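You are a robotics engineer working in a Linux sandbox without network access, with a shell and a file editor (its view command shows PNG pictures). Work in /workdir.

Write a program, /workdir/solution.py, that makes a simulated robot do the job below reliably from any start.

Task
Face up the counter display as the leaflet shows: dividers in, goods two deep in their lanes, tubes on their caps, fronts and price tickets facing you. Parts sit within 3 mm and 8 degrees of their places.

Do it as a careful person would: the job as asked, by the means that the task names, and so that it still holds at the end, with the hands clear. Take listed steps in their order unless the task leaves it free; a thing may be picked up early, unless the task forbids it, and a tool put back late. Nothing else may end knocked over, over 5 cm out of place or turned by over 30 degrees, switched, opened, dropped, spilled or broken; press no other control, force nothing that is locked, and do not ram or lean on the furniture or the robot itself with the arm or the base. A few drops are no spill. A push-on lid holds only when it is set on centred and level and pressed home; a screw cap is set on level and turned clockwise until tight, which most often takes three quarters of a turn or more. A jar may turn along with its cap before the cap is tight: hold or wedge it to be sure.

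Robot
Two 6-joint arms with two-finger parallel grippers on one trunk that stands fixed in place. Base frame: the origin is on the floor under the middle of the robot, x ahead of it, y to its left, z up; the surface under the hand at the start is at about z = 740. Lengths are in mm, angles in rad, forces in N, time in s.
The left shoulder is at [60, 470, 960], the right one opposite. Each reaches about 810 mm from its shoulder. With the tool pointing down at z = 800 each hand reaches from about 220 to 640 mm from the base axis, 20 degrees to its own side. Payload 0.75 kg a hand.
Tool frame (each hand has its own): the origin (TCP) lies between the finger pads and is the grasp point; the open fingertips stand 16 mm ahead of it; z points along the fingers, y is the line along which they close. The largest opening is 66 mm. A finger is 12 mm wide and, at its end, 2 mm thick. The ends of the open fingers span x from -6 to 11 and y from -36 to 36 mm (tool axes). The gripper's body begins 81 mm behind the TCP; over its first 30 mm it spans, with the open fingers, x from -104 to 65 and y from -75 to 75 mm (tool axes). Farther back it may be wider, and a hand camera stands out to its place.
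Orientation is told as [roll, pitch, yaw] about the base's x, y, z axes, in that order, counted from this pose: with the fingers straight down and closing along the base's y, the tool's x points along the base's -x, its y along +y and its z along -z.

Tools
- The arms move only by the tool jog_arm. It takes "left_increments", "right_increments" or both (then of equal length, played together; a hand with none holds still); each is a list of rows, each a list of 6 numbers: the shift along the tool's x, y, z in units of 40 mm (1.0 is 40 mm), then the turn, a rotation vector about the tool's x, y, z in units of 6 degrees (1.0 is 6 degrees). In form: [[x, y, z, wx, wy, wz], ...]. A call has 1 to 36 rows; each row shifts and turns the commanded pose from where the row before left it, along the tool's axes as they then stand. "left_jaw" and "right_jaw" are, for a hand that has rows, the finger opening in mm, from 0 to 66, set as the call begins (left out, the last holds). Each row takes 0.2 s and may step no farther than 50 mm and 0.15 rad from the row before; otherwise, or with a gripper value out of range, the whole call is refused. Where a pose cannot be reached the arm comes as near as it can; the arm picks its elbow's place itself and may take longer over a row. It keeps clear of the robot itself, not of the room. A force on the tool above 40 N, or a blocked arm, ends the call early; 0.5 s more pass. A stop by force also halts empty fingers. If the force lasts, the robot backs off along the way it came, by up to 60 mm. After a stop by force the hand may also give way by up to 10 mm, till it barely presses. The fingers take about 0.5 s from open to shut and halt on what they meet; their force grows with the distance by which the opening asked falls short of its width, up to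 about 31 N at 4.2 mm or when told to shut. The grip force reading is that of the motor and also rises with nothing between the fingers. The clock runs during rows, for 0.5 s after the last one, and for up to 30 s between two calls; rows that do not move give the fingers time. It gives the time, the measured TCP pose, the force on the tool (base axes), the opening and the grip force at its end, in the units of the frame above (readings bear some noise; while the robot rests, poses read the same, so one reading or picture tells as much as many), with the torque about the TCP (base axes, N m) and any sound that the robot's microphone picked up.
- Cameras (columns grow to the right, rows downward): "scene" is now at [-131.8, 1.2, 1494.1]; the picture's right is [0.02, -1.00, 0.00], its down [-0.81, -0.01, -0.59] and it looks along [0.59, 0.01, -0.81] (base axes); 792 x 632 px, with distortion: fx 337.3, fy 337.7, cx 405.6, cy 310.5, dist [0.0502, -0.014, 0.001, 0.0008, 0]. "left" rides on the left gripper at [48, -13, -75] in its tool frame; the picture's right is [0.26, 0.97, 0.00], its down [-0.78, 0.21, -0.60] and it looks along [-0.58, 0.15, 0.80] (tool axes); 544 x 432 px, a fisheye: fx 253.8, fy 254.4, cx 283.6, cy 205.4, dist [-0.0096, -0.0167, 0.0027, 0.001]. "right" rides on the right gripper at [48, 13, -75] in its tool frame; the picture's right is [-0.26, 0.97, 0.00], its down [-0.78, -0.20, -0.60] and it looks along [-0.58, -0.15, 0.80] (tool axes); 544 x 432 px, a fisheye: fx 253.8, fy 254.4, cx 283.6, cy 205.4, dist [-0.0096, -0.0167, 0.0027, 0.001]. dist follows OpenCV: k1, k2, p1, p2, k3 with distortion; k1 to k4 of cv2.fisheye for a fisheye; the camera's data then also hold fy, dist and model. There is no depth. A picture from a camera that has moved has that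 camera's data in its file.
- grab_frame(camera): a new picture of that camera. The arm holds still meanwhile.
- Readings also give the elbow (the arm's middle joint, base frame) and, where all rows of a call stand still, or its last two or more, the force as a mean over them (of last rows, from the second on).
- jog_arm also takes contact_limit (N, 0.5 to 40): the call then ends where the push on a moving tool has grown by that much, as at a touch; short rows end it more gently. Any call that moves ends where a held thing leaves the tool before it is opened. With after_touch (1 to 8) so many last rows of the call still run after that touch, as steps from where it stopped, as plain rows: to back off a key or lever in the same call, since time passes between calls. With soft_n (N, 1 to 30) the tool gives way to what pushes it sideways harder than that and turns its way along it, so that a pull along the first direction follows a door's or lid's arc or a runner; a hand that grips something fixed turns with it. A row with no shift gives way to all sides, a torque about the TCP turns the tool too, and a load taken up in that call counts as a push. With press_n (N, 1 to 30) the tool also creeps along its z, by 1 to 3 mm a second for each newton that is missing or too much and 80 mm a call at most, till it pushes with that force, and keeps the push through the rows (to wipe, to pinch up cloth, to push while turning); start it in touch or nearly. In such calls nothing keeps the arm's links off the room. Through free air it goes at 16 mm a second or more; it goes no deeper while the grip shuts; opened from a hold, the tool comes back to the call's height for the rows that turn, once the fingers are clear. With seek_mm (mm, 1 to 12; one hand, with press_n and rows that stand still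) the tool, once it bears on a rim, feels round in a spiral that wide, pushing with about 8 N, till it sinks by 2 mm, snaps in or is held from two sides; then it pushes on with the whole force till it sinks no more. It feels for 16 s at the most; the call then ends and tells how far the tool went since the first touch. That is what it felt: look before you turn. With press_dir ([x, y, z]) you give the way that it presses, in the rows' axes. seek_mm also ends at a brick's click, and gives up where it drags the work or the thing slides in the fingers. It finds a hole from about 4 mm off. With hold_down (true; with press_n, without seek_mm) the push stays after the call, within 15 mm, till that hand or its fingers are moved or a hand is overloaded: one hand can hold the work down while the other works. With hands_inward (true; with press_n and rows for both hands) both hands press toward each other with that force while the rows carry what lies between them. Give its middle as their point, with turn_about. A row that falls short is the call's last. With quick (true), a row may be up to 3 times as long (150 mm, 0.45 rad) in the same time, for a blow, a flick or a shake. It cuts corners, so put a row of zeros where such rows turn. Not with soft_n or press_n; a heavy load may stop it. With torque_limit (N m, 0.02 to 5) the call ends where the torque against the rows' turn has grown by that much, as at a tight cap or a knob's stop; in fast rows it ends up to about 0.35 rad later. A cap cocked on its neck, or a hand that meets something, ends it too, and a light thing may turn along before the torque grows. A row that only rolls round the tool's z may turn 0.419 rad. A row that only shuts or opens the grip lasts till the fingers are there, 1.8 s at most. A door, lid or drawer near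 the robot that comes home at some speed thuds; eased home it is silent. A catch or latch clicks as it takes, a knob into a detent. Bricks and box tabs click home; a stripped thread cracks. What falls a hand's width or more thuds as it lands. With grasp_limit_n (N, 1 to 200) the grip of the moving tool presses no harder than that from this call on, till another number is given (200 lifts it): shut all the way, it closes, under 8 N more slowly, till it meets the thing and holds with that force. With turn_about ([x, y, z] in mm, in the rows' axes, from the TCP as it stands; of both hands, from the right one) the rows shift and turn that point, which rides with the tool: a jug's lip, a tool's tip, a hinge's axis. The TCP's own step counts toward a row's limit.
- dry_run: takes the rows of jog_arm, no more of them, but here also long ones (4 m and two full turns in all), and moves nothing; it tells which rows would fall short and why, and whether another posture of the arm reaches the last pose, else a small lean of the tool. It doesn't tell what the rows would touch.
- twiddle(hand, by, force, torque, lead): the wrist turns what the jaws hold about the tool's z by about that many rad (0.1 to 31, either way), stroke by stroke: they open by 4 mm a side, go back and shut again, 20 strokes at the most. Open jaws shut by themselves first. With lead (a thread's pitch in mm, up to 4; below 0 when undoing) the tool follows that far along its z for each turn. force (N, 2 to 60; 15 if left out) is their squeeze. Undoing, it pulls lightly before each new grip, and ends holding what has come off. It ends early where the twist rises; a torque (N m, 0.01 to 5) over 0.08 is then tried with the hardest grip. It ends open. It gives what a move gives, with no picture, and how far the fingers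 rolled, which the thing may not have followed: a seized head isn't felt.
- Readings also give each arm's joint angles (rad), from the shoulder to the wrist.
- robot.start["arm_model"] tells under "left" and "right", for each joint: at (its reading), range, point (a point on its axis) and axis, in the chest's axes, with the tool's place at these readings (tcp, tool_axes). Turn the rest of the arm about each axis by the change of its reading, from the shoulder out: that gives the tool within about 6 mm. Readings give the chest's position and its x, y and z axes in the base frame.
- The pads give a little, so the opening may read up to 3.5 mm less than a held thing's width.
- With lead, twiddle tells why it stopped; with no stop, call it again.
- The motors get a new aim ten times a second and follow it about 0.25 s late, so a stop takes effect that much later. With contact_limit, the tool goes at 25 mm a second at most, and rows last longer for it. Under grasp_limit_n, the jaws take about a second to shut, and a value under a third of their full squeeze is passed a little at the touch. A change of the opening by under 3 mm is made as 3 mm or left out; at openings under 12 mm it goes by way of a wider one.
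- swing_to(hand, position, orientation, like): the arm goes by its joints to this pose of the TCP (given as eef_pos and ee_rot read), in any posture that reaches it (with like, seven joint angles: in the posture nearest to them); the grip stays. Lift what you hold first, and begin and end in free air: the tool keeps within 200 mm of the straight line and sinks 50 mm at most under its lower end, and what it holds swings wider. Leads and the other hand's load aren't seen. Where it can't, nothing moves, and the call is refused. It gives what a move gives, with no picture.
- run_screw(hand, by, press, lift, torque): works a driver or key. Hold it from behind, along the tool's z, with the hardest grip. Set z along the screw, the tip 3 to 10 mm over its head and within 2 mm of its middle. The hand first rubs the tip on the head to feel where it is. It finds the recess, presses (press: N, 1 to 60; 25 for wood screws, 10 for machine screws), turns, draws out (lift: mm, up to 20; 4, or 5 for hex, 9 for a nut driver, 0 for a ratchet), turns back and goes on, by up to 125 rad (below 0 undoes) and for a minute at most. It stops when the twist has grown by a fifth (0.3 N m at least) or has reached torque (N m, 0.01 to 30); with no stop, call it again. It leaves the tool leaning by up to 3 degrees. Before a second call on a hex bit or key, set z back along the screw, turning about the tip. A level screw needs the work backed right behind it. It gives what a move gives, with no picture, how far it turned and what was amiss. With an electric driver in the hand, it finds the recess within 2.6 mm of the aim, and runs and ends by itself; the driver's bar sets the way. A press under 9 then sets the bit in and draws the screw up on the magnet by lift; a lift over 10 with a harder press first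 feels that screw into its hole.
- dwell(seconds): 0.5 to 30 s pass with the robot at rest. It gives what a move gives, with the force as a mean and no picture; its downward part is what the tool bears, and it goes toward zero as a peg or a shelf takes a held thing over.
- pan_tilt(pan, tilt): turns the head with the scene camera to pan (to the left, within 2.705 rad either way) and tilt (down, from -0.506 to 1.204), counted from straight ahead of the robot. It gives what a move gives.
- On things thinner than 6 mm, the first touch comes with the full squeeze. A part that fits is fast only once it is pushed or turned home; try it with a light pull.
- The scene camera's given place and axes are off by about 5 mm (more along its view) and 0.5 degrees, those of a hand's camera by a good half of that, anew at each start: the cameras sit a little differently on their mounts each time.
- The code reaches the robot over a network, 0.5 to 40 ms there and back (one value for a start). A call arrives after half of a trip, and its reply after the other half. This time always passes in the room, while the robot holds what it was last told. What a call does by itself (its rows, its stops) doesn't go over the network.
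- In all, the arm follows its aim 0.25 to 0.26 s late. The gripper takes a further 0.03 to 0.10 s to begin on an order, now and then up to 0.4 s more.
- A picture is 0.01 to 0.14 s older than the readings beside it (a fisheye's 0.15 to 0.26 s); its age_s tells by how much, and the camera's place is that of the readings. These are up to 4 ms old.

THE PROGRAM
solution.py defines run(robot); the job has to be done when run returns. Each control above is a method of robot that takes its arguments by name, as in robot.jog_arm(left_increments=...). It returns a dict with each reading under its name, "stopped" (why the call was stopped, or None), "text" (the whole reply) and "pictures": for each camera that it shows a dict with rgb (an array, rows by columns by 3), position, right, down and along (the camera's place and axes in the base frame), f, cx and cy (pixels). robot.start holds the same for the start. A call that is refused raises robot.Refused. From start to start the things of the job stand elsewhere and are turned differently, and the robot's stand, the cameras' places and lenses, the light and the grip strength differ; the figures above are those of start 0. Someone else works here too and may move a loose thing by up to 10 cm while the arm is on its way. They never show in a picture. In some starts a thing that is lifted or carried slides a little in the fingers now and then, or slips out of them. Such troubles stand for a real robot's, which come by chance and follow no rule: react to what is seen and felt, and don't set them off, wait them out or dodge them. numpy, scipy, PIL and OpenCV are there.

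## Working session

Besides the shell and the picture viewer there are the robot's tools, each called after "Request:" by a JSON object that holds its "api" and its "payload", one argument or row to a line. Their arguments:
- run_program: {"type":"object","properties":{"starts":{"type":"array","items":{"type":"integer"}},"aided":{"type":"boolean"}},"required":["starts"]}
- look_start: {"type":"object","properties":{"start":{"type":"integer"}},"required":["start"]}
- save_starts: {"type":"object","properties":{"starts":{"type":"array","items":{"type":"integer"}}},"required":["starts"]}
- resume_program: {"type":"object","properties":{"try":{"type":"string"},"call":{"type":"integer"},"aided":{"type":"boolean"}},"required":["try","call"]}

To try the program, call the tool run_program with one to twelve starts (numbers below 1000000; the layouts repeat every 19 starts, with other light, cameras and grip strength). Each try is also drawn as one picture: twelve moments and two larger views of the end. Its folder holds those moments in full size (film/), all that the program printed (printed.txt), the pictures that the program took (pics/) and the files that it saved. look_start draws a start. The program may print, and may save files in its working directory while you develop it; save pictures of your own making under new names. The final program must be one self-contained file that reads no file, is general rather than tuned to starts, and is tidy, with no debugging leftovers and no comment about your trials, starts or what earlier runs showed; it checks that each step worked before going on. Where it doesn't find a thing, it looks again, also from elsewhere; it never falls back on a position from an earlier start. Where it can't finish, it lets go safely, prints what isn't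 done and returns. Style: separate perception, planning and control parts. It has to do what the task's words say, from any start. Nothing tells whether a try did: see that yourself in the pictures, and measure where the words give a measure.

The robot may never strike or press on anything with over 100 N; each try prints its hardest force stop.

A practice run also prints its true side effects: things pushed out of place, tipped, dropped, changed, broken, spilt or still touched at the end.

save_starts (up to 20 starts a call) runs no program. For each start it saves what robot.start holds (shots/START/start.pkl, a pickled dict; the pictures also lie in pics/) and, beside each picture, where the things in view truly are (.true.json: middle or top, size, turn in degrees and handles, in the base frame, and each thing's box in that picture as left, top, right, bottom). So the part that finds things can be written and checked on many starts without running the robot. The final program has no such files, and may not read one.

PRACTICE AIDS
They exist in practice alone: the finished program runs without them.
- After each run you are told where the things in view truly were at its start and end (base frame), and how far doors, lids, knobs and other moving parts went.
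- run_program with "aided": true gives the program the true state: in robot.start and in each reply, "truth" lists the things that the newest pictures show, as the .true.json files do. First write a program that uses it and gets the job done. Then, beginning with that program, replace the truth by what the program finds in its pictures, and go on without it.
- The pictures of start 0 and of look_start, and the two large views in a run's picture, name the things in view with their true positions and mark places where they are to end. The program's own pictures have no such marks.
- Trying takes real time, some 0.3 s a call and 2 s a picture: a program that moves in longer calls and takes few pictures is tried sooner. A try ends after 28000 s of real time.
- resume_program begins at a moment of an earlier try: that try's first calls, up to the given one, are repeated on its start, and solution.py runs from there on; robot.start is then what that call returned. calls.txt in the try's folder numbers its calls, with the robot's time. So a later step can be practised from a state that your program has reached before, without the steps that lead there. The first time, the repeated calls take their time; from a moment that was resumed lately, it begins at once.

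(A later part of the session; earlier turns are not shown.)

```bash
cd /workdir && ls -la . src dev && wc -l src/*.py dev/*.py && cat src/a_geometry.py src/b_models.py
```

```text
.:
total 124
drwxr-xr-x  9 agent agent  4096 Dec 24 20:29 .
drwxr-xr-x 22 root  root   4096 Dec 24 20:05 ..
drwxr-xr-x  2 agent agent  4096 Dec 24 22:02 dev
drwxr-xr-x  2 agent agent  4096 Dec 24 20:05 pics
drwxr-xr-x 14 agent agent  4096 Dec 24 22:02 runs
drwxr-xr-x 21 agent agent  4096 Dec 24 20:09 shots
-rw-r--r--  1 agent agent 86079 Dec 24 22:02 solution.py
drwxr-xr-x  2 agent agent  4096 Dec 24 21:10 src
drwxr-xr-x  3 agent agent  4096 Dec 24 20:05 start0
drwxr-xr-x  2 agent agent  4096 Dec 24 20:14 v

dev:
total 72608
drwxr-xr-x 2 agent agent     4096 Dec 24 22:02 .
drwxr-xr-x 9 agent agent     4096 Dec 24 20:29 ..
-rw-r--r-- 1 agent agent      508 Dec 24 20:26 an3.py
-rw-r--r-- 1 agent agent      729 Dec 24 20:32 an4.py
-rw-r--r-- 1 agent agent      421 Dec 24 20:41 an5.py
-rw-r--r-- 1 agent agent     1971 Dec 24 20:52 ba.py
-rw-r--r-- 1 agent agent     3679 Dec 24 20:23 ba0.py
-rw-r--r-- 1 agent agent     2907 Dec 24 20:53 ba_b.py
-rw-r--r-- 1 agent agent     1096 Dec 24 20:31 ba_d.py
-rw-r--r-- 1 agent agent      852 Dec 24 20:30 ba_f.py
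-rw-r--r-- 1 agent agent     1459 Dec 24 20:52 ba_t.py
-rwxr-xr-x 1 agent agent       77 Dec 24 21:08 bx.sh
-rw-r--r-- 1 agent agent      758 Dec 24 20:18 chk.py
-rw-r--r-- 1 agent agent     1491 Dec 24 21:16 cmds.py
-rw-r--r-- 1 agent agent     2844 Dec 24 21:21 dba.py
-rw-r--r-- 1 agent agent     1002 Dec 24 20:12 e1.py
-rw-r--r-- 1 agent agent     1839 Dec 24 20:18 e2.py
-rw-r--r-- 1 agent agent     1708 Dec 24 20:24 e3.py
-rw-r--r-- 1 agent agent     4148 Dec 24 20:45 e4.py
-rw-r--r-- 1 agent agent     1072 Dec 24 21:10 e5.py
-rw-r--r-- 1 agent agent     1076 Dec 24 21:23 e6.py
-rw-r--r-- 1 agent agent      795 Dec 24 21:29 e7.py
-rw-r--r-- 1 agent agent      871 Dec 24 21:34 e8.py
-rw-r--r-- 1 agent agent     2790 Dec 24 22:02 e9.py
-rw-r--r-- 1 agent agent      128 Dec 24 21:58 ed.py
-rw-r--r-- 1 agent agent    44210 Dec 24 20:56 err1.pkl
-rw-r--r-- 1 agent agent     2855 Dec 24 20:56 err1.py
-rw-r--r-- 1 agent agent     2545 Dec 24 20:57 err2.py
-rw-r--r-- 1 agent agent     1936 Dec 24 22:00 fake.py
-rw-r--r-- 1 agent agent     2647 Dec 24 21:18 intr.py
-rw-r--r-- 1 agent agent     1062 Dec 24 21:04 lag.py
-rw-r--r-- 1 agent agent     1934 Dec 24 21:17 lag2.py
-rw-r--r-- 1 agent agent     4922 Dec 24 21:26 lib.py
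-rw-r--r-- 1 agent agent  3396918 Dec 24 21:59 log.pkl
-rw-r--r-- 1 agent agent     7196 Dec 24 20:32 mdl.py
-rw-r--r-- 1 agent agent 35328128 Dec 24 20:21 plan.npy
-rw-r--r-- 1 agent agent 35328128 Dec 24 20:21 plan2.npy
-rw-r--r-- 1 agent agent      645 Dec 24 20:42 plate.py
-rw-r--r-- 1 agent agent       72 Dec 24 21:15 q.py
-rw-r--r-- 1 agent agent      905 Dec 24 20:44 rec.py
-rw-r--r-- 1 agent agent      788 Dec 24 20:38 rect_hand.py
-rw-r--r-- 1 agent agent      422 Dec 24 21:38 rs.py
-rw-r--r-- 1 agent agent     2956 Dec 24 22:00 spy.py
-rw-r--r-- 1 agent agent      533 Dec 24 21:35 st1.py
-rw-r--r-- 1 agent agent      638 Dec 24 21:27 st2.py
-rw-r--r-- 1 agent agent     1475 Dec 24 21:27 st3.py
-rw-r--r-- 1 agent agent      748 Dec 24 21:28 st4.py
-rw-r--r-- 1 agent agent      606 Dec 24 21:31 st5.py
-rw-r--r-- 1 agent agent      730 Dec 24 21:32 st6.py
-rw-r--r-- 1 agent agent      517 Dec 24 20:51 t1.py
-rw-r--r-- 1 agent agent     2755 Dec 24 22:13 t2.py
-rw-r--r-- 1 agent agent      746 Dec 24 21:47 t3.py
-rw-r--r-- 1 agent agent     1429 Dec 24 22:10 t4.py
-rw-r--r-- 1 agent agent     1058 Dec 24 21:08 truth.py
-rw-r--r-- 1 agent agent    10172 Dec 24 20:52 tubes.pkl
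-rw-r--r-- 1 agent agent     1254 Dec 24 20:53 unwrap.py
-rw-r--r-- 1 agent agent     7667 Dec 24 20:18 xlib.py

src:
total 112
drwxr-xr-x 2 agent agent  4096 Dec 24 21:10 .
drwxr-xr-x 9 agent agent  4096 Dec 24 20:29 ..
-rw-r--r-- 1 agent agent  9777 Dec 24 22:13 a_geometry.py
-rw-r--r-- 1 agent agent  6504 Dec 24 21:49 b_models.py
-rw-r--r-- 1 agent agent 11313 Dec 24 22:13 b_things.py
-rw-r--r-- 1 agent agent 12512 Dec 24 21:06 c_vision.py
-rw-r--r-- 1 agent agent  9250 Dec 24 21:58 d_belief.py
-rw-r--r-- 1 agent agent  4794 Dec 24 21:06 e_paths.py
-rw-r--r-- 1 agent agent 14782 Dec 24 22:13 f_plans.py
-rw-r--r-- 1 agent agent  8431 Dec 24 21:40 g_arm.py
-rw-r--r-- 1 agent agent  5263 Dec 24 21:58 h_skills.py
   246 src/a_geometry.py
   126 src/b_models.py
   240 src/b_things.py
   246 src/c_vision.py
   206 src/d_belief.py
    91 src/e_paths.py
   254 src/f_plans.py
   175 src/g_arm.py
   120 src/h_skills.py
    10 dev/an3.py
     9 dev/an4.py
     7 dev/an5.py
    28 dev/ba.py
    36 dev/ba0.py
    32 dev/ba_b.py
    15 dev/ba_d.py
    15 dev/ba_f.py
    19 dev/ba_t.py
    17 dev/chk.py
    22 dev/cmds.py
    36 dev/dba.py
    17 dev/e1.py
    26 dev/e2.py
    35 dev/e3.py
    64 dev/e4.py
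    22 dev/e5.py
    26 dev/e6.py
    19 dev/e7.py
    22 dev/e8.py
    36 dev/e9.py
     2 dev/ed.py
    35 dev/err1.py
    42 dev/err2.py
    29 dev/fake.py
    35 dev/intr.py
    17 dev/lag.py
    23 dev/lag2.py
    71 dev/lib.py
   109 dev/mdl.py
    12 dev/plate.py
     1 dev/q.py
    22 dev/rec.py
    15 dev/rect_hand.py
     8 dev/rs.py
    35 dev/spy.py
    10 dev/st1.py
    10 dev/st2.py
    22 dev/st3.py
    11 dev/st4.py
     8 dev/st5.py
    10 dev/st6.py
     9 dev/t1.py
    35 dev/t2.py
    11 dev/t3.py
    19 dev/t4.py
    15 dev/truth.py
    18 dev/unwrap.py
   143 dev/xlib.py
  2994 total
"""Face up the counter display: dividers, back row, front row, price tickets.

Parts of this file: geometry, models, perception, planning, control, the job.
Lengths are in mm, angles in rad; poses are 4 x 4 matrices in the base frame.
"""
import itertools
from dataclasses import dataclass, replace
from functools import cached_property, lru_cache, partial

import cv2
import numpy as np
from scipy.sparse.csgraph import dijkstra
from scipy.spatial import ConvexHull
from scipy.spatial.transform import Rotation

# ======================================================================
# Geometry
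# ======================================================================

DEG = np.pi / 180
UP = np.array([0.0, 0.0, 1.0])
TOOL_DOWN = np.diag([-1.0, 1.0, -1.0])


def pose(rotation=None, position=(0, 0, 0)):
    rotation = np.eye(3) if rotation is None else rotation
    out = np.zeros(np.broadcast_shapes(np.shape(rotation)[:-2], np.shape(position)[:-1]) + (4, 4))
    out[..., :3, :3], out[..., :3, 3], out[..., 3, 3] = rotation, position, 1
    return out


def inverse(t):
    back = np.swapaxes(t[..., :3, :3], -1, -2)
    return pose(back, -(back @ t[..., :3, 3:])[..., 0])


def transform(t, points):
    """Points moved by a pose; a stack of poses gives a stack of point lists."""
    shift = t[:3, 3] if t.ndim == 2 else t[..., None, :3, 3]
    return np.asarray(points, float) @ np.swapaxes(t[..., :3, :3], -1, -2) + shift


def shifted(t, offset):
    return pose(t[..., :3, :3], t[..., :3, 3] + offset)


def unit(v):
    v = np.asarray(v, float)
    return v / (np.linalg.norm(v, axis=-1, keepdims=True) + 1e-12)


def turn(vector):
    return cv2.Rodrigues(np.array(vector, float))[0]


def turn_vector(rotation):
    return Rotation.from_matrix(rotation).as_rotvec()


def turn_about(axis, angle):
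    i, j = (axis + 1) % 3, (axis + 2) % 3
    out = np.zeros(np.shape(angle) + (3, 3))
    out[..., axis, axis] = 1
    out[..., i, i] = out[..., j, j] = np.cos(angle)
    out[..., j, i] = np.sin(angle)
    out[..., i, j] = -out[..., j, i]
    return out


turn_x, turn_y, turn_z = (partial(turn_about, axis) for axis in range(3))


def nudged(t, step, pivot=None):
    """The pose shifted by step[:3] and turned by step[3:] about a pivot, all in base axes."""
    pivot = t[:3, 3] if pivot is None else pivot
    rotation = turn(step[3:])
    return pose(rotation @ t[:3, :3], pivot + rotation @ (t[:3, 3] - pivot) + step[:3])


def difference(a, b):
    """The step that nudges pose b onto pose a."""
    return np.r_[a[:3, 3] - b[:3, 3], turn_vector(a[:3, :3] @ b[:3, :3].T)]


def between(a, b, count):
    """Poses along the straight way from a to b, without a itself."""
    step = difference(b, a)
    return np.array([nudged(a, step * k / count) for k in range(1, count + 1)])


def standing(x, y, z, yaw=0.0):
    return pose(turn_z(yaw), np.stack(np.broadcast_arrays(x, y, z), -1))


def yaw_of(t):
    return np.arctan2(t[..., 1, 0] - t[..., 0, 1], t[..., 0, 0] + t[..., 1, 1])


def tilt_of(t):
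    return np.arccos(np.clip(t[..., 2, 2], -1, 1))


def wrap(angle, period=2 * np.pi):
    return (angle + period / 2) % period - period / 2


def corners(xs, ys, zs):
    return np.array(list(itertools.product(xs, ys, zs)), float)


class Solid:
    """A convex piece of a model: its corners, face planes, edges and colour."""

    def __init__(self, points, colour=(0, 0, 0), tracked=True):
        self.points = np.asarray(points, float)
        self.colour = colour
        self.tracked = tracked
        hull = ConvexHull(self.points)
        self.planes = np.unique(np.round(hull.equations, 6), axis=0)
        face, slot = np.nonzero(hull.neighbors > np.arange(len(hull.simplices))[:, None])
        sides = np.stack([hull.equations[face], hull.equations[hull.neighbors[face, slot]]], 1)
        bend = np.sum(sides[:, 0, :3] * sides[:, 1, :3], 1)
        real = bend < 1 - 1e-8
        self.edges = hull.simplices[face[:, None], (slot[:, None] + [1, 2]) % 3][real]
        self.sides = sides[real]
        self.sharp = bend[real] < 0.75

    def outline(self, eye):
        """The edges that bound or crease the solid as seen from a point."""
        facing = self.sides[..., :3] @ eye + self.sides[..., 3] > 0
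        return self.edges[(facing[:, 0] != facing[:, 1]) | (self.sharp & facing[:, 0])]

    def surface(self, spacing):
        """Points on the corners, edges and faces, about so far apart."""
        found = [self.points]
        for a, b in self.points[self.edges]:
            found.append(np.linspace(a, b, int(np.linalg.norm(b - a) / spacing) + 2))
        for a, b, c in self.points[ConvexHull(self.points).simplices]:
            count = int(2 * max(np.linalg.norm(b - a), np.linalg.norm(c - a)) / spacing) + 1
            u, v = np.mgrid[:count + 1, :count + 1].reshape(2, -1, 1) / count
            found.append((a + u * (b - a) + v * (c - a))[(u + v)[:, 0] <= 1])
        found = np.vstack(found)
        _, first = np.unique(np.floor(found / spacing), axis=0, return_index=True)
        return np.vstack([self.points, found[first[first >= len(self.points)]]])


def block(xs, ys, zs, *looks):
    return Solid(corners(xs, ys, zs), *looks)


class Shape:
    """A rigid model: convex solids, outlines printed on them, and a plainer hull for clearance tests."""

    def __init__(self, solids, hull=None, marks=()):
        self.solids = solids
        self.marks = np.concatenate([np.stack([m[:-1], m[1:]], 1) for m in marks] + [np.zeros((0, 2, 3))])
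        self.hull = Shape(hull) if hull else self
        self.planes = np.vstack([s.planes for s in solids])
        self.starts = np.cumsum([0] + [len(s.planes) for s in solids[:-1]])
        self.points = np.vstack([s.points for s in solids])
        self.centre = (self.points.min(0) + self.points.max(0)) / 2
        self.radius = np.linalg.norm(self.points - self.centre, axis=1).max()

    def distance(self, points):
        """A lower bound of each point's distance from the shape; negative inside."""
        heights = self.planes[:, :3] @ points.reshape(-1, 3).T + self.planes[:, 3:]
        each = [heights[start:start + len(s.planes)].max(0) for s, start in zip(self.solids, self.starts)]
        return np.min(each, 0).reshape(points.shape[:-1])

    def cast(self, eye, rays):
        """Depth, colour and normal where unit rays from a point first meet the shape."""
        count = len(rays)
        depth, colour, normal = np.full(count, np.inf), np.zeros((count, 3)), np.zeros((count, 3))
        offset = self.centre - eye
        near = np.flatnonzero(offset @ offset - (rays @ offset) ** 2 < self.radius ** 2)
        if not len(near):
            return depth, colour, normal
        slope = (self.planes[:, :3] @ rays[near].T + 1e-9).astype(np.float32)
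        height = (self.planes[:, :3] @ eye + self.planes[:, 3]).astype(np.float32)
        reach = -height[:, None] / slope
        entering = np.where(slope < 0, reach, -np.inf)
        leaving = np.where(slope > 0, reach, np.inf)
        for solid, start in zip(self.solids, self.starts):
            rows = slice(start, start + len(solid.planes))
            entry = entering[rows].max(0)
            hit = (entry > 0) & (entry < leaving[rows].min(0)) & (entry < depth[near])
            if hit.any():
                index = near[hit]
                depth[index] = entry[hit]
                normal[index] = solid.planes[entering[rows][:, hit].argmax(0), :3]
                colour[index] = (solid.colour(eye + rays[index] * depth[index, None])
                                 if callable(solid.colour) else solid.colour)
        return depth, colour, normal


class Cloud:
    """Surface points in small clusters, for quick clearance tests."""

    def __init__(self, points, size=24):
        waiting, clusters = [points], []
        while waiting:
            part = waiting.pop()
            if len(part) <= size:
                clusters.append(np.resize(part, (size, 3)))
            else:
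                part = part[np.argsort(part[:, np.ptp(part, axis=0).argmax()])]
                waiting += np.split(part, [size * max(1, round(len(part) / size / 2))])
        self.points = np.array(clusters)
        self.centres = (self.points.min(1) + self.points.max(1)) / 2
        self.radii = np.linalg.norm(self.points - self.centres[:, None], axis=2).max(1)

    def clearance(self, poses, bodies, limit):
        """How far the cloud is from the nearest body at each pose, up to a limit."""
        centres, least = transform(poses, self.centres), np.full(len(poses), float(limit))
        for body in bodies:
            shape, back = body.shape.hull, inverse(body.pose)
            offset = centres - transform(body.pose, shape.centre)
            at, cluster = np.nonzero(np.sum(offset ** 2, -1) < (shape.radius + self.radii + limit) ** 2)
            near = shape.distance(transform(back, centres[at, cluster])) < self.radii[cluster] + limit
            at, cluster = at[near], cluster[near]
            if len(at):
                np.minimum.at(least, at, shape.distance(transform(back @ poses[at], self.points[cluster])).min(1))
        return least


@dataclass(eq=False)
class Body:
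    """A shape at a pose, which is counted from the body that carries it, if one does."""
    shape: Shape
    local: np.ndarray
    carrier: "Body" = None

    @property
    def pose(self):
        return self.local if self.carrier is None else self.carrier.pose @ self.local

    @property
    def centre(self):
        return transform(self.pose, self.shape.centre)

    def nudge(self, step):
        self.local = nudged(self.local, step)

    def hand_over(self, carrier):
        self.local = self.pose if carrier is None else inverse(carrier.pose) @ self.pose
        self.carrier = carrier


# ======================================================================
# Models: the robot
# ======================================================================

TABLE_Z = 740.0
IMAGE_CIRCLE = 274
WALL_COLOUR = np.array([150.0, 152.0, 148.0])
TABLE_COLOUR = (205, 195, 178)
BLACK = (45, 45, 45)
WIDE_OPEN = 66.0
SIDES = {"left": -1.0, "right": 1.0}


def finger_solids(gap):
    tip = [(7.9, 0, 16), (-1.8, 0, 16), (7.9, 1.9, 16), (-1.8, 1.9, 16),
           (19.6, 5.5, -39.5), (19.7, 23.9, -39.5), (-26.9, 6.6, -57), (-26.9, 24, -57)]
    knuckle = [(x, y, z) for y in (6.5, 27) for x, z in
               [(19, -37), (27, -41), (31, -49), (30, -56), (24, -62), (-22, -60), (-22, -52)]]
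    carriage = corners((-22.5, 22), (7, 27), (-73, -57))
    return [Solid((np.array(points) + [0, gap / 2, 0]) * [1, side, 1], BLACK, points is tip)
            for side in (1, -1) for points in (tip, knuckle, carriage)]


@lru_cache(None)
def hand_shape(gap):
    """What a hand's own camera sees of it, in the tool frame."""
    return Shape(finger_solids(gap) + [block((-16, 16), (-75, 75), (-99, -72), BLACK, False)])


@lru_cache(None)
def hand_cloud(hand, gap):
    """The whole gripper with its camera and bracket, in the tool frame."""
    rail = np.vstack([corners((-17, 17), (-76, 76), (-99, -73)), corners((-36, 32), (-25, 25), (-101, -82))])
    bracket = [(x, y, z) for y in (-24, 24) for x, z in [(-95, -91), (-113, -122), (-80, -139), (-35, -110), (-35, -132)]]
    camera = corners((30, 66), SIDES[hand] * np.array([1, 25]), (-94, -71))
    body = [Solid(rail), Solid(bracket), Solid(camera), block((-36, 22), (-20, 20), (-147, -99))]
    fingers = [solid.surface(4 if solid.tracked else 9) for solid in finger_solids(gap)]
    return Cloud(np.vstack(fingers + [solid.surface(11) for solid in body]))


ROBOT_BASE = Body(Shape([block((-300, 188), (-620, 620), (600, 838)), block((-220, -40), (-90, 90), (838, 1600))]
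                        + [block((-40, 135), (y - 75, y + 75), (838, 1000)) for y in (-470, 470)]), pose())

UPPER_ARM, FOREARM, WRIST_TO_TOOL = 305.9, 300.0, 199.7
ELBOW_BEND = np.arctan2(60, 300)
JOINT_LOW = np.array([-2.0, -1.6, ELBOW_BEND + 0.22, -2.95, -1.73, -2.95])
JOINT_HIGH = np.array([2.0, 1.21, 2.85, 2.95, 1.9, 2.95])
JOINT_WEIGHT = np.array([1.5, 1.5, 1.0, 0.4, 0.6, 0.35])
ARM_RADII = np.array([45, 45, 45, 45, 38, 36, 36, 38, 42, 42, 42, 36])


class Kinematics:
    """One arm's geometry. Every method takes single joint vectors or stacks of them."""

    def __init__(self, hand):
        self.hand, self.side = hand, SIDES[hand]
        self.shoulder = np.array([60.0, -470.0 * self.side, 960.0])

    def links(self, q):
        """The elbow, the wrist, the tool pose and the six joint axes."""
        q = np.asarray(q, float)
        waist = turn_z(self.side * q[..., 0])
        elbow = self.shoulder + (waist @ turn_y(q[..., 1] + ELBOW_BEND))[..., 2] * UPPER_ARM
        forearm = waist @ turn_y(q[..., 1] + q[..., 2]) @ turn_z(self.side * q[..., 3])
        wrist = elbow + forearm[..., 2] * FOREARM
        tool = forearm @ turn_y(q[..., 4]) @ turn_z(self.side * q[..., 5])
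        axes = np.stack([self.side * waist[..., 2], waist[..., 1], waist[..., 1],
                         self.side * forearm[..., 2], forearm[..., 1], self.side * tool[..., 2]], -2)
        return elbow, wrist, pose(tool, wrist + tool[..., 2] * WRIST_TO_TOOL), axes

    def tool(self, q):
        return self.links(q)[2]

    def jacobian(self, q, point=None):
        """Shift of a point on the tool, and turn of the tool, for each joint (6 x 6)."""
        elbow, wrist, tool, axes = self.links(q)
        origins = np.array([self.shoulder, self.shoulder, elbow, wrist, wrist, wrist])
        return np.vstack([np.cross(axes, (tool[:3, 3] if point is None else point) - origins).T, axes.T])

    def torques(self, q, payload=0.0):
        """What the arm's weight and a payload in kg put on each joint, in N m."""
        elbow, wrist, tool, _ = self.links(q)
        masses = [(0.8, 0.3 * self.shoulder + 0.7 * elbow, 2), (0.74, 0.43 * elbow + 0.57 * wrist, 3),
                  (0.96, wrist + 85 * tool[:3, 2], 6), (payload, tool[:3, 3], 6)]
        return sum(-9.81e-3 * kg * self.jacobian(q, at)[2] * (np.arange(6) < joints) for kg, at, joints in masses)

    def solve(self, poses):
        """Joint angles for tool poses, one set for each way of bending the wrist; NaN beyond reach."""
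        reach = poses[..., :3, 3] - poses[..., :3, 2] * WRIST_TO_TOOL - self.shoulder
        cosine = (np.sum(reach ** 2, -1) - UPPER_ARM ** 2 - FOREARM ** 2) / (2 * UPPER_ARM * FOREARM)
        bend = np.arccos(np.clip(cosine, -1, 1))
        azimuth = np.arctan2(reach[..., 1], reach[..., 0])
        lean = (np.arctan2(np.hypot(reach[..., 0], reach[..., 1]), reach[..., 2])
                - np.arctan2(FOREARM * np.sin(bend), UPPER_ARM + FOREARM * np.cos(bend)))
        w = np.swapaxes(turn_z(azimuth) @ turn_y(lean + bend), -1, -2) @ poses[..., :3, :3]
        q = np.stack([np.stack([self.side * azimuth, lean - ELBOW_BEND, bend + ELBOW_BEND,
                                self.side * np.arctan2(way * w[..., 1, 2], way * w[..., 0, 2]),
                                way * np.arccos(np.clip(w[..., 2, 2], -1, 1)),
                                self.side * np.arctan2(way * w[..., 2, 1], -way * w[..., 2, 0])], -1)
                      for way in (1, -1)], -2)
        return np.where(np.abs(cosine)[..., None, None] < 1, q, np.nan)

    @staticmethod
    def slack(q):
        """The distance from the nearest joint limit; negative if beyond it or out of reach."""
        return np.nan_to_num(np.minimum(q - JOINT_LOW, JOINT_HIGH - q).min(-1), nan=-1.0)

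    def track(self, poses, q):
        """Joint angles along a row of poses, going on from q; None if the arm cannot follow."""
        path = []
        for options in self.solve(np.asarray(poses)):
            jump = np.abs(options - q).max(1)
            if not np.min(jump) < 0.7 or self.slack(options[np.argmin(jump)]) < 0:
                return None
            q = options[np.argmin(jump)]
            path.append(q)

    def line(self, q, goal, step=8.0):
        """Joint angles along the straight way of the tool from posture q to a goal pose."""
        start = self.tool(q)
        way = difference(goal, start)
        count = 1 + int(max(np.linalg.norm(way[:3]), 200 * np.linalg.norm(way[3:])) / step)
        return self.track(between(start, goal, count), q)
```

```bash
cd /workdir && cat src/b_things.py
```

```text
# ======================================================================
# Models: the display and the things that go into it
# ======================================================================
# The display's frame lies on the table under the middle of the ticket rack, x toward the back.
# A thing's frame lies in the middle of its foot, and its front faces -x.

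DECK_Z, GROOVE_Z, SLOT_Z = 30.0, 20.0, 18.0
RACK_TOP, RACK_Z = 16.0, 4.0
SLOT_X, GROOVE_X, FRONT_ROW_X, BACK_ROW_X = 81.5, 168.0, 136.8, 193.7
LANE_Y = (120.0, 40.0, -40.0, -120.0)
GROOVE_Y = (80.0, 0.0, -80.0)
RACK_Y = (127.5, 42.5, -42.5, -127.5)
TABLE_X, TABLE_Y = (-128.0, 620.0), (-650.0, 650.0)


def slotted(xs, half_width, zs, colour, slot_xs, slot_ys, half_length):
    """A plate with a row of slots through it."""
    cuts = sorted([-half_width, half_width] + [y + s * half_length for y in slot_ys for s in (-1, 1)])
    return ([block(ends, (-half_width, half_width), zs, colour) for ends in zip(xs, slot_xs)]
            + [block(slot_xs, ys, zs, colour) for ys in zip(cuts[::2], cuts[1::2])])


def display_shape():
    deck, wall, rack, width = (200, 206, 218), (175, 182, 198), (120, 127, 140), (-165.8, 165.8)
    solids = slotted((106.5, 227.8), 165.8, (0, 29.7), deck, (111.0, 224.0), GROOVE_Y, 9.25)
    solids += slotted((72.2, 106.5), 165.8, (0, 29.7), deck, (77.9, 85.1), LANE_Y, 36.3)
    solids += slotted((-13.9, 13.9), 170.4, (0, 15.9), rack, (-4.5, 4.5), RACK_Y, 37.3)
    solids += [block((109, 226), (-100, 100), (0, 19.6), (165, 168, 176)),
               block((76, 88), (-160, 160), (0, SLOT_Z), (140, 142, 150), False),
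               block((-12.2, 12.2), (-192.7, 192.7), (0, 1.5), rack)]
    walls = [block((227.8, 232.7), width, (0, 99.0), wall), block((105.5, 108.25), width, (29.7, 44.9), (180, 212, 225))]
    walls += [block((108.25, 227.8), (162.3 * side, 165.8 * side), (29.7, 74.2), wall) for side in (-1, 1)]
    for y, ink in zip(LANE_Y, [(330, 160, 85), (75, 100, 230), (285, 288, 285), (90, 190, 110)]):
        solids += [block((227.5, 227.8), (y - 37, y + 37), (74.4, 94.5), ink),
                   block((72.0, 72.2), (y - 37, y + 37), (4.8, 24.8), 0.8 * np.array(ink))]
    hull = [block((72.2, 232.7), width, (0, DECK_Z)), block((-14, 14), (-171, 171), (0, RACK_TOP)),
            block((-13, 13), (-194, 194), (0, 3)), block((165, 191), (-190, 190), (0, 3))]
    return Shape(solids + walls, hull + walls)


DISPLAY = display_shape()
TABLE = Shape([block(TABLE_X, TABLE_Y, (-40, 0), TABLE_COLOUR, False)])


def rectangle(half_width, low, high):
    return np.array([(-half_width, low), (half_width, low), (half_width, high), (-half_width, high)], float)


def ellipse(half_width, low, high, count=32):
    angle = np.arange(count) * 2 * np.pi / count
    return np.c_[half_width * np.cos(angle), (low + high) / 2 + (high - low) / 2 * np.sin(angle)]


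def lotus(half_width, low, high):
    half = np.array([(0, 0.04), (0.4, 0), (0.7, 0.08), (0.9, 0.27), (1, 0.52), (0.68, 0.55), (0.62, 0.86), (0.24, 0.78)])
    return np.vstack([half, [(0, 1)], half[:0:-1] * [-1, 1]]) * [half_width, high - low] + [0, low]


def painter(colour, front, back):
    """A colour function from a ground colour and each face's prints, as (outline in y and z, ink)."""
    sheets = np.full((2, 840, 320, 3), colour, np.float32)
    for sheet, prints in zip(sheets, (front, back)):
        for outline, ink in prints:
            cv2.fillPoly(sheet, [np.rint((outline + [40, 0]) * 4).astype(np.int32)], tuple(map(float, ink)))

    def paint(points):
        column, row = np.clip(np.rint((points[:, 1:] + [40, 0]) * 4), 0, [319, 839]).astype(int).T
        return sheets[(points[:, 0] > 0).astype(int), row, column]
    return paint


def printed_line(outline, depth):
    """A closed outline in y and z laid on the surface x = depth(y, z)."""
    ends = zip(outline, np.roll(outline, -1, 0))
    flat = np.vstack([np.linspace(a, b, 2 + int(np.linalg.norm(b - a) / 6))[:-1] for a, b in ends] + [outline[:1]])
    return np.c_[np.broadcast_to(depth(*flat.T), len(flat)), flat]


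def tube_section(z, width, height):
    """Half the width and half the thickness of a tube at a height."""
    rise = np.clip((z - 24) / (height - 31), 0, 1)
    return 22 + (width / 2 - 22) * rise ** 1.08, 22 - 21 * rise ** 1.85


def tube_shape(width, height, colour, cap, accent, label):
    def rings(levels, count):
        angle = np.arange(count) * 2 * np.pi / count
        wide, thick = tube_section(np.array(levels)[:, None], width, height)
        return np.stack(np.broadcast_arrays(thick * np.cos(angle), wide * np.sin(angle), np.c_[levels]), -1).reshape(-1, 3)

    def depth(y, z):
        wide, thick = tube_section(z, width, height)
        return thick * np.sqrt(np.maximum(1 - (y / wide) ** 2, 0))

    def up(*parts):
        return 24 + (height - 24) * np.array(parts)

    band = (rectangle(40, 0, *up(0.098)), accent)
    oval, leaf = ellipse(0.345 * width, *up(0.276, 0.746)), lotus(0.106 * (height - 24), *up(0.752, 0.885))
    panel, code = rectangle(width / 3, *up(0.115, 0.905)), rectangle(14, *up(0.15, 0.25))
    paint = painter(colour, [band, (ellipse(0.345 * width + 0.6, *up(0.272, 0.75)), accent), (oval, label), (leaf, accent)],
                    [band, (panel, label), (code, (170, 170, 170))])
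    crimp = corners((-1.2, 1.2), (-width / 2, width / 2), (height - 7, height))
    solids = [Solid(np.vstack([rings([0.0], 24) * [0.97, 0.97, 1], rings([2.0, 24.0], 24)]), cap),
              Solid(rings(np.linspace(24, height - 7, 8), 24), paint),
              Solid(np.vstack([crimp, corners((-1.2, 1.2), (-20, 20), (height - 40,))]), colour)]
    hull = Solid(np.vstack([rings(np.r_[0, up(0.2, 0.5, 0.75)], 12) * [1.04, 1.01, 1], crimp]))
    marks = [printed_line(outline, lambda y, z: -depth(y, z)) for outline in (oval, leaf)]
    marks += [printed_line(outline, depth) for outline in (panel, code)]
    return Shape(solids, [hull], marks)


def box_shape():
    leaf, code = lotus(18.5, 68, 93), rectangle(18, 14, 35)
    paint = painter((100, 168, 106), [(leaf, (185, 225, 175))], [(code, (175, 175, 165))])
    marks = [printed_line(leaf, lambda y, z: -22), printed_line(code, lambda y, z: 22)]
    return Shape([block((-22, 22), (-25, 25), (0, 135), paint)], marks=marks)


def divider_shape():
    blade = [(end * (43.5 + 11.5 * np.cos(a)), y, 43.5 + 11.5 * np.sin(a))
             for end in (1, -1) for a in np.linspace(0, np.pi / 2, 5) for y in (-1.9, 1.9)]
    colour = (60, 60, 58)
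    return Shape([block((-55, 55), (-7.9, 7.9), (0, 10), colour),
                  Solid(np.vstack([blade, corners((-55, 55), (-1.9, 1.9), (4,))]), colour)])


def ticket_shape(colour):
    screen = rectangle(29, 16, 44)
    return Shape([block((-2.5, 2.5), (-35, 35), (0, 52), painter(colour, [(screen, (225, 222, 195))], []))],
                 marks=[printed_line(screen, lambda y, z: -2.5)])


@dataclass
class Grasp:
    """A tool pose in a thing's frame, with the finger gap around the thing and on it.

    A grasp that steers may be begun at an angle: closing the fingers turns the thing into line.
    """
    pose: np.ndarray
    gap: float
    width: float
    cost: float
    steers: bool = False


def grasps_at(point, azimuths, tilts, gap, width, cost=0.0, steers=False):
    """Grasps with the fingers closing level; the tool leans toward an azimuth, camera uppermost."""
    return [Grasp(pose(turn_z(a * DEG) @ turn_y(-t * DEG) @ turn_x(np.pi), point), gap, width,
                  cost + (t < 0) * 0.4 + abs(wrap(a, 90)) / 60, steers)
            for a in azimuths for t in tilts]


def tube_grasps(width, height):
    wide, thick = tube_section(92, width, height)
    body = [g for a in range(0, 360, 15) for g in grasps_at(
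        (0, 0, 92), (a,), (56, 62, 68, 75, 82), WIDE_OPEN, 2 * np.hypot(wide * np.cos(a * DEG), thick * np.sin(a * DEG)))]
    return (body + grasps_at((0, 0, height + 1), (90, -90), (-25, -12, 0, 12, 25), 28, 6, 0.5, True)
            + grasps_at((0, 0, height - 6), (90, -90), (38, 50, 62, 74, 86), 28, 6, 1.0, True))


def box_grasps():
    tilts = (-25, -12, 0, 12, 25, 38, 50, 62, 74, 86)
    return (grasps_at((0, 0, 116), (0, 180), tilts, WIDE_OPEN, 50) + grasps_at((0, 0, 116), (90, -90), tilts, 62, 44, 0.2))


def divider_grasps():
    return [g for x in (0, -20, 20, -38, 38) for g in grasps_at((x, 0, 47), (0, 180), (-20, 0, 15, 30, 42, 54), 28, 3.8, (x / 30) ** 2)]


def ticket_grasps():
    return [g for y in (0, -18, 18) for g in grasps_at((0, y, 56), (90, -90), (-24, -12, 0, 12, 24), 20, 5, abs(y) / 30)]


@dataclass(eq=False)
class Kind:
    """A sort of thing: its looks, how to take it, its mass in kg and the turn after which it looks the same."""
    name: str
    shape: Shape
    grasps: list
    mass: float
    period: float = 2 * np.pi
    round: bool = False

    @cached_property
    def cloud(self):
        return Cloud(np.vstack([solid.surface(7) for solid in self.shape.hull.solids]))

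    @cached_property
    def tools(self):
        return np.array([grasp.pose for grasp in self.grasps])


def tube(name, width, height, mass, *colours):
    body = Body(tube_shape(width, height, *colours), pose())
    grasps = [g for g in tube_grasps(width, height)
              if min(hand_cloud(hand, g.gap).clearance(g.pose[None], [body], 5)[0] for hand in SIDES) > 3]
    return Kind(f"{name} tube", body.shape, grasps, mass, round=True)


DIVIDER = Kind("lane divider", divider_shape(), divider_grasps(), 0.03, np.pi)
GOODS = (tube("orange", 67, 190, 0.1, (330, 155, 55), (100, 120, 95), (95, 125, 98), (310, 295, 260)),
         tube("navy", 70, 200, 0.1, (65, 82, 135), (190, 135, 110), (240, 175, 150), (280, 277, 268)),
         tube("white", 66, 170, 0.1, (270, 274, 258), (120, 93, 72), (122, 175, 110), (240, 260, 222)),
         Kind("green serum box", box_shape(), box_grasps(), 0.1))
TICKETS = tuple(Kind(f"{name} price ticket", ticket_shape(colour), ticket_grasps(), 0.02) for name, colour in
                [("orange", (290, 140, 65)), ("blue", (60, 80, 190)), ("white", (250, 250, 240)), ("green", (85, 160, 95))])


@dataclass(eq=False)
class Place:
    """Where a kind of thing belongs, in which step, from how high it is lowered there and how deep it sinks."""
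    name: str
    kind: Kind
    local: np.ndarray
    step: int
    lift: float
    depth: float = 0.0


PLACES = ([Place(f"groove {n}", DIVIDER, standing(GROOVE_X, y, GROOVE_Z), 1, 38, DECK_Z - GROOVE_Z) for n, y in enumerate(GROOVE_Y, 1)]
          + [Place(f"{row} of lane {n}", kind, standing(x, y, DECK_Z), step, 56)
             for row, x, step in (("back", BACK_ROW_X, 2), ("front", FRONT_ROW_X, 3))
             for n, (kind, y) in enumerate(zip(GOODS, LANE_Y), 1)]
          + [Place(f"slot {n}", kind, standing(SLOT_X, y, SLOT_Z), 4, 30, DECK_Z - SLOT_Z) for n, (kind, y) in enumerate(zip(TICKETS, LANE_Y), 1)])


@dataclass(eq=False)
class Thing(Body):
    """One of the things of the job; place is set once it has been put there."""
    kind: Kind = None
    place: Place = None
    missing: bool = False

    @property
    def is_loose(self):
        """Whether it stands on the bare table, where anyone may move it."""
        return self.place is None and self.carrier is None and not self.missing and self.kind not in TICKETS
```

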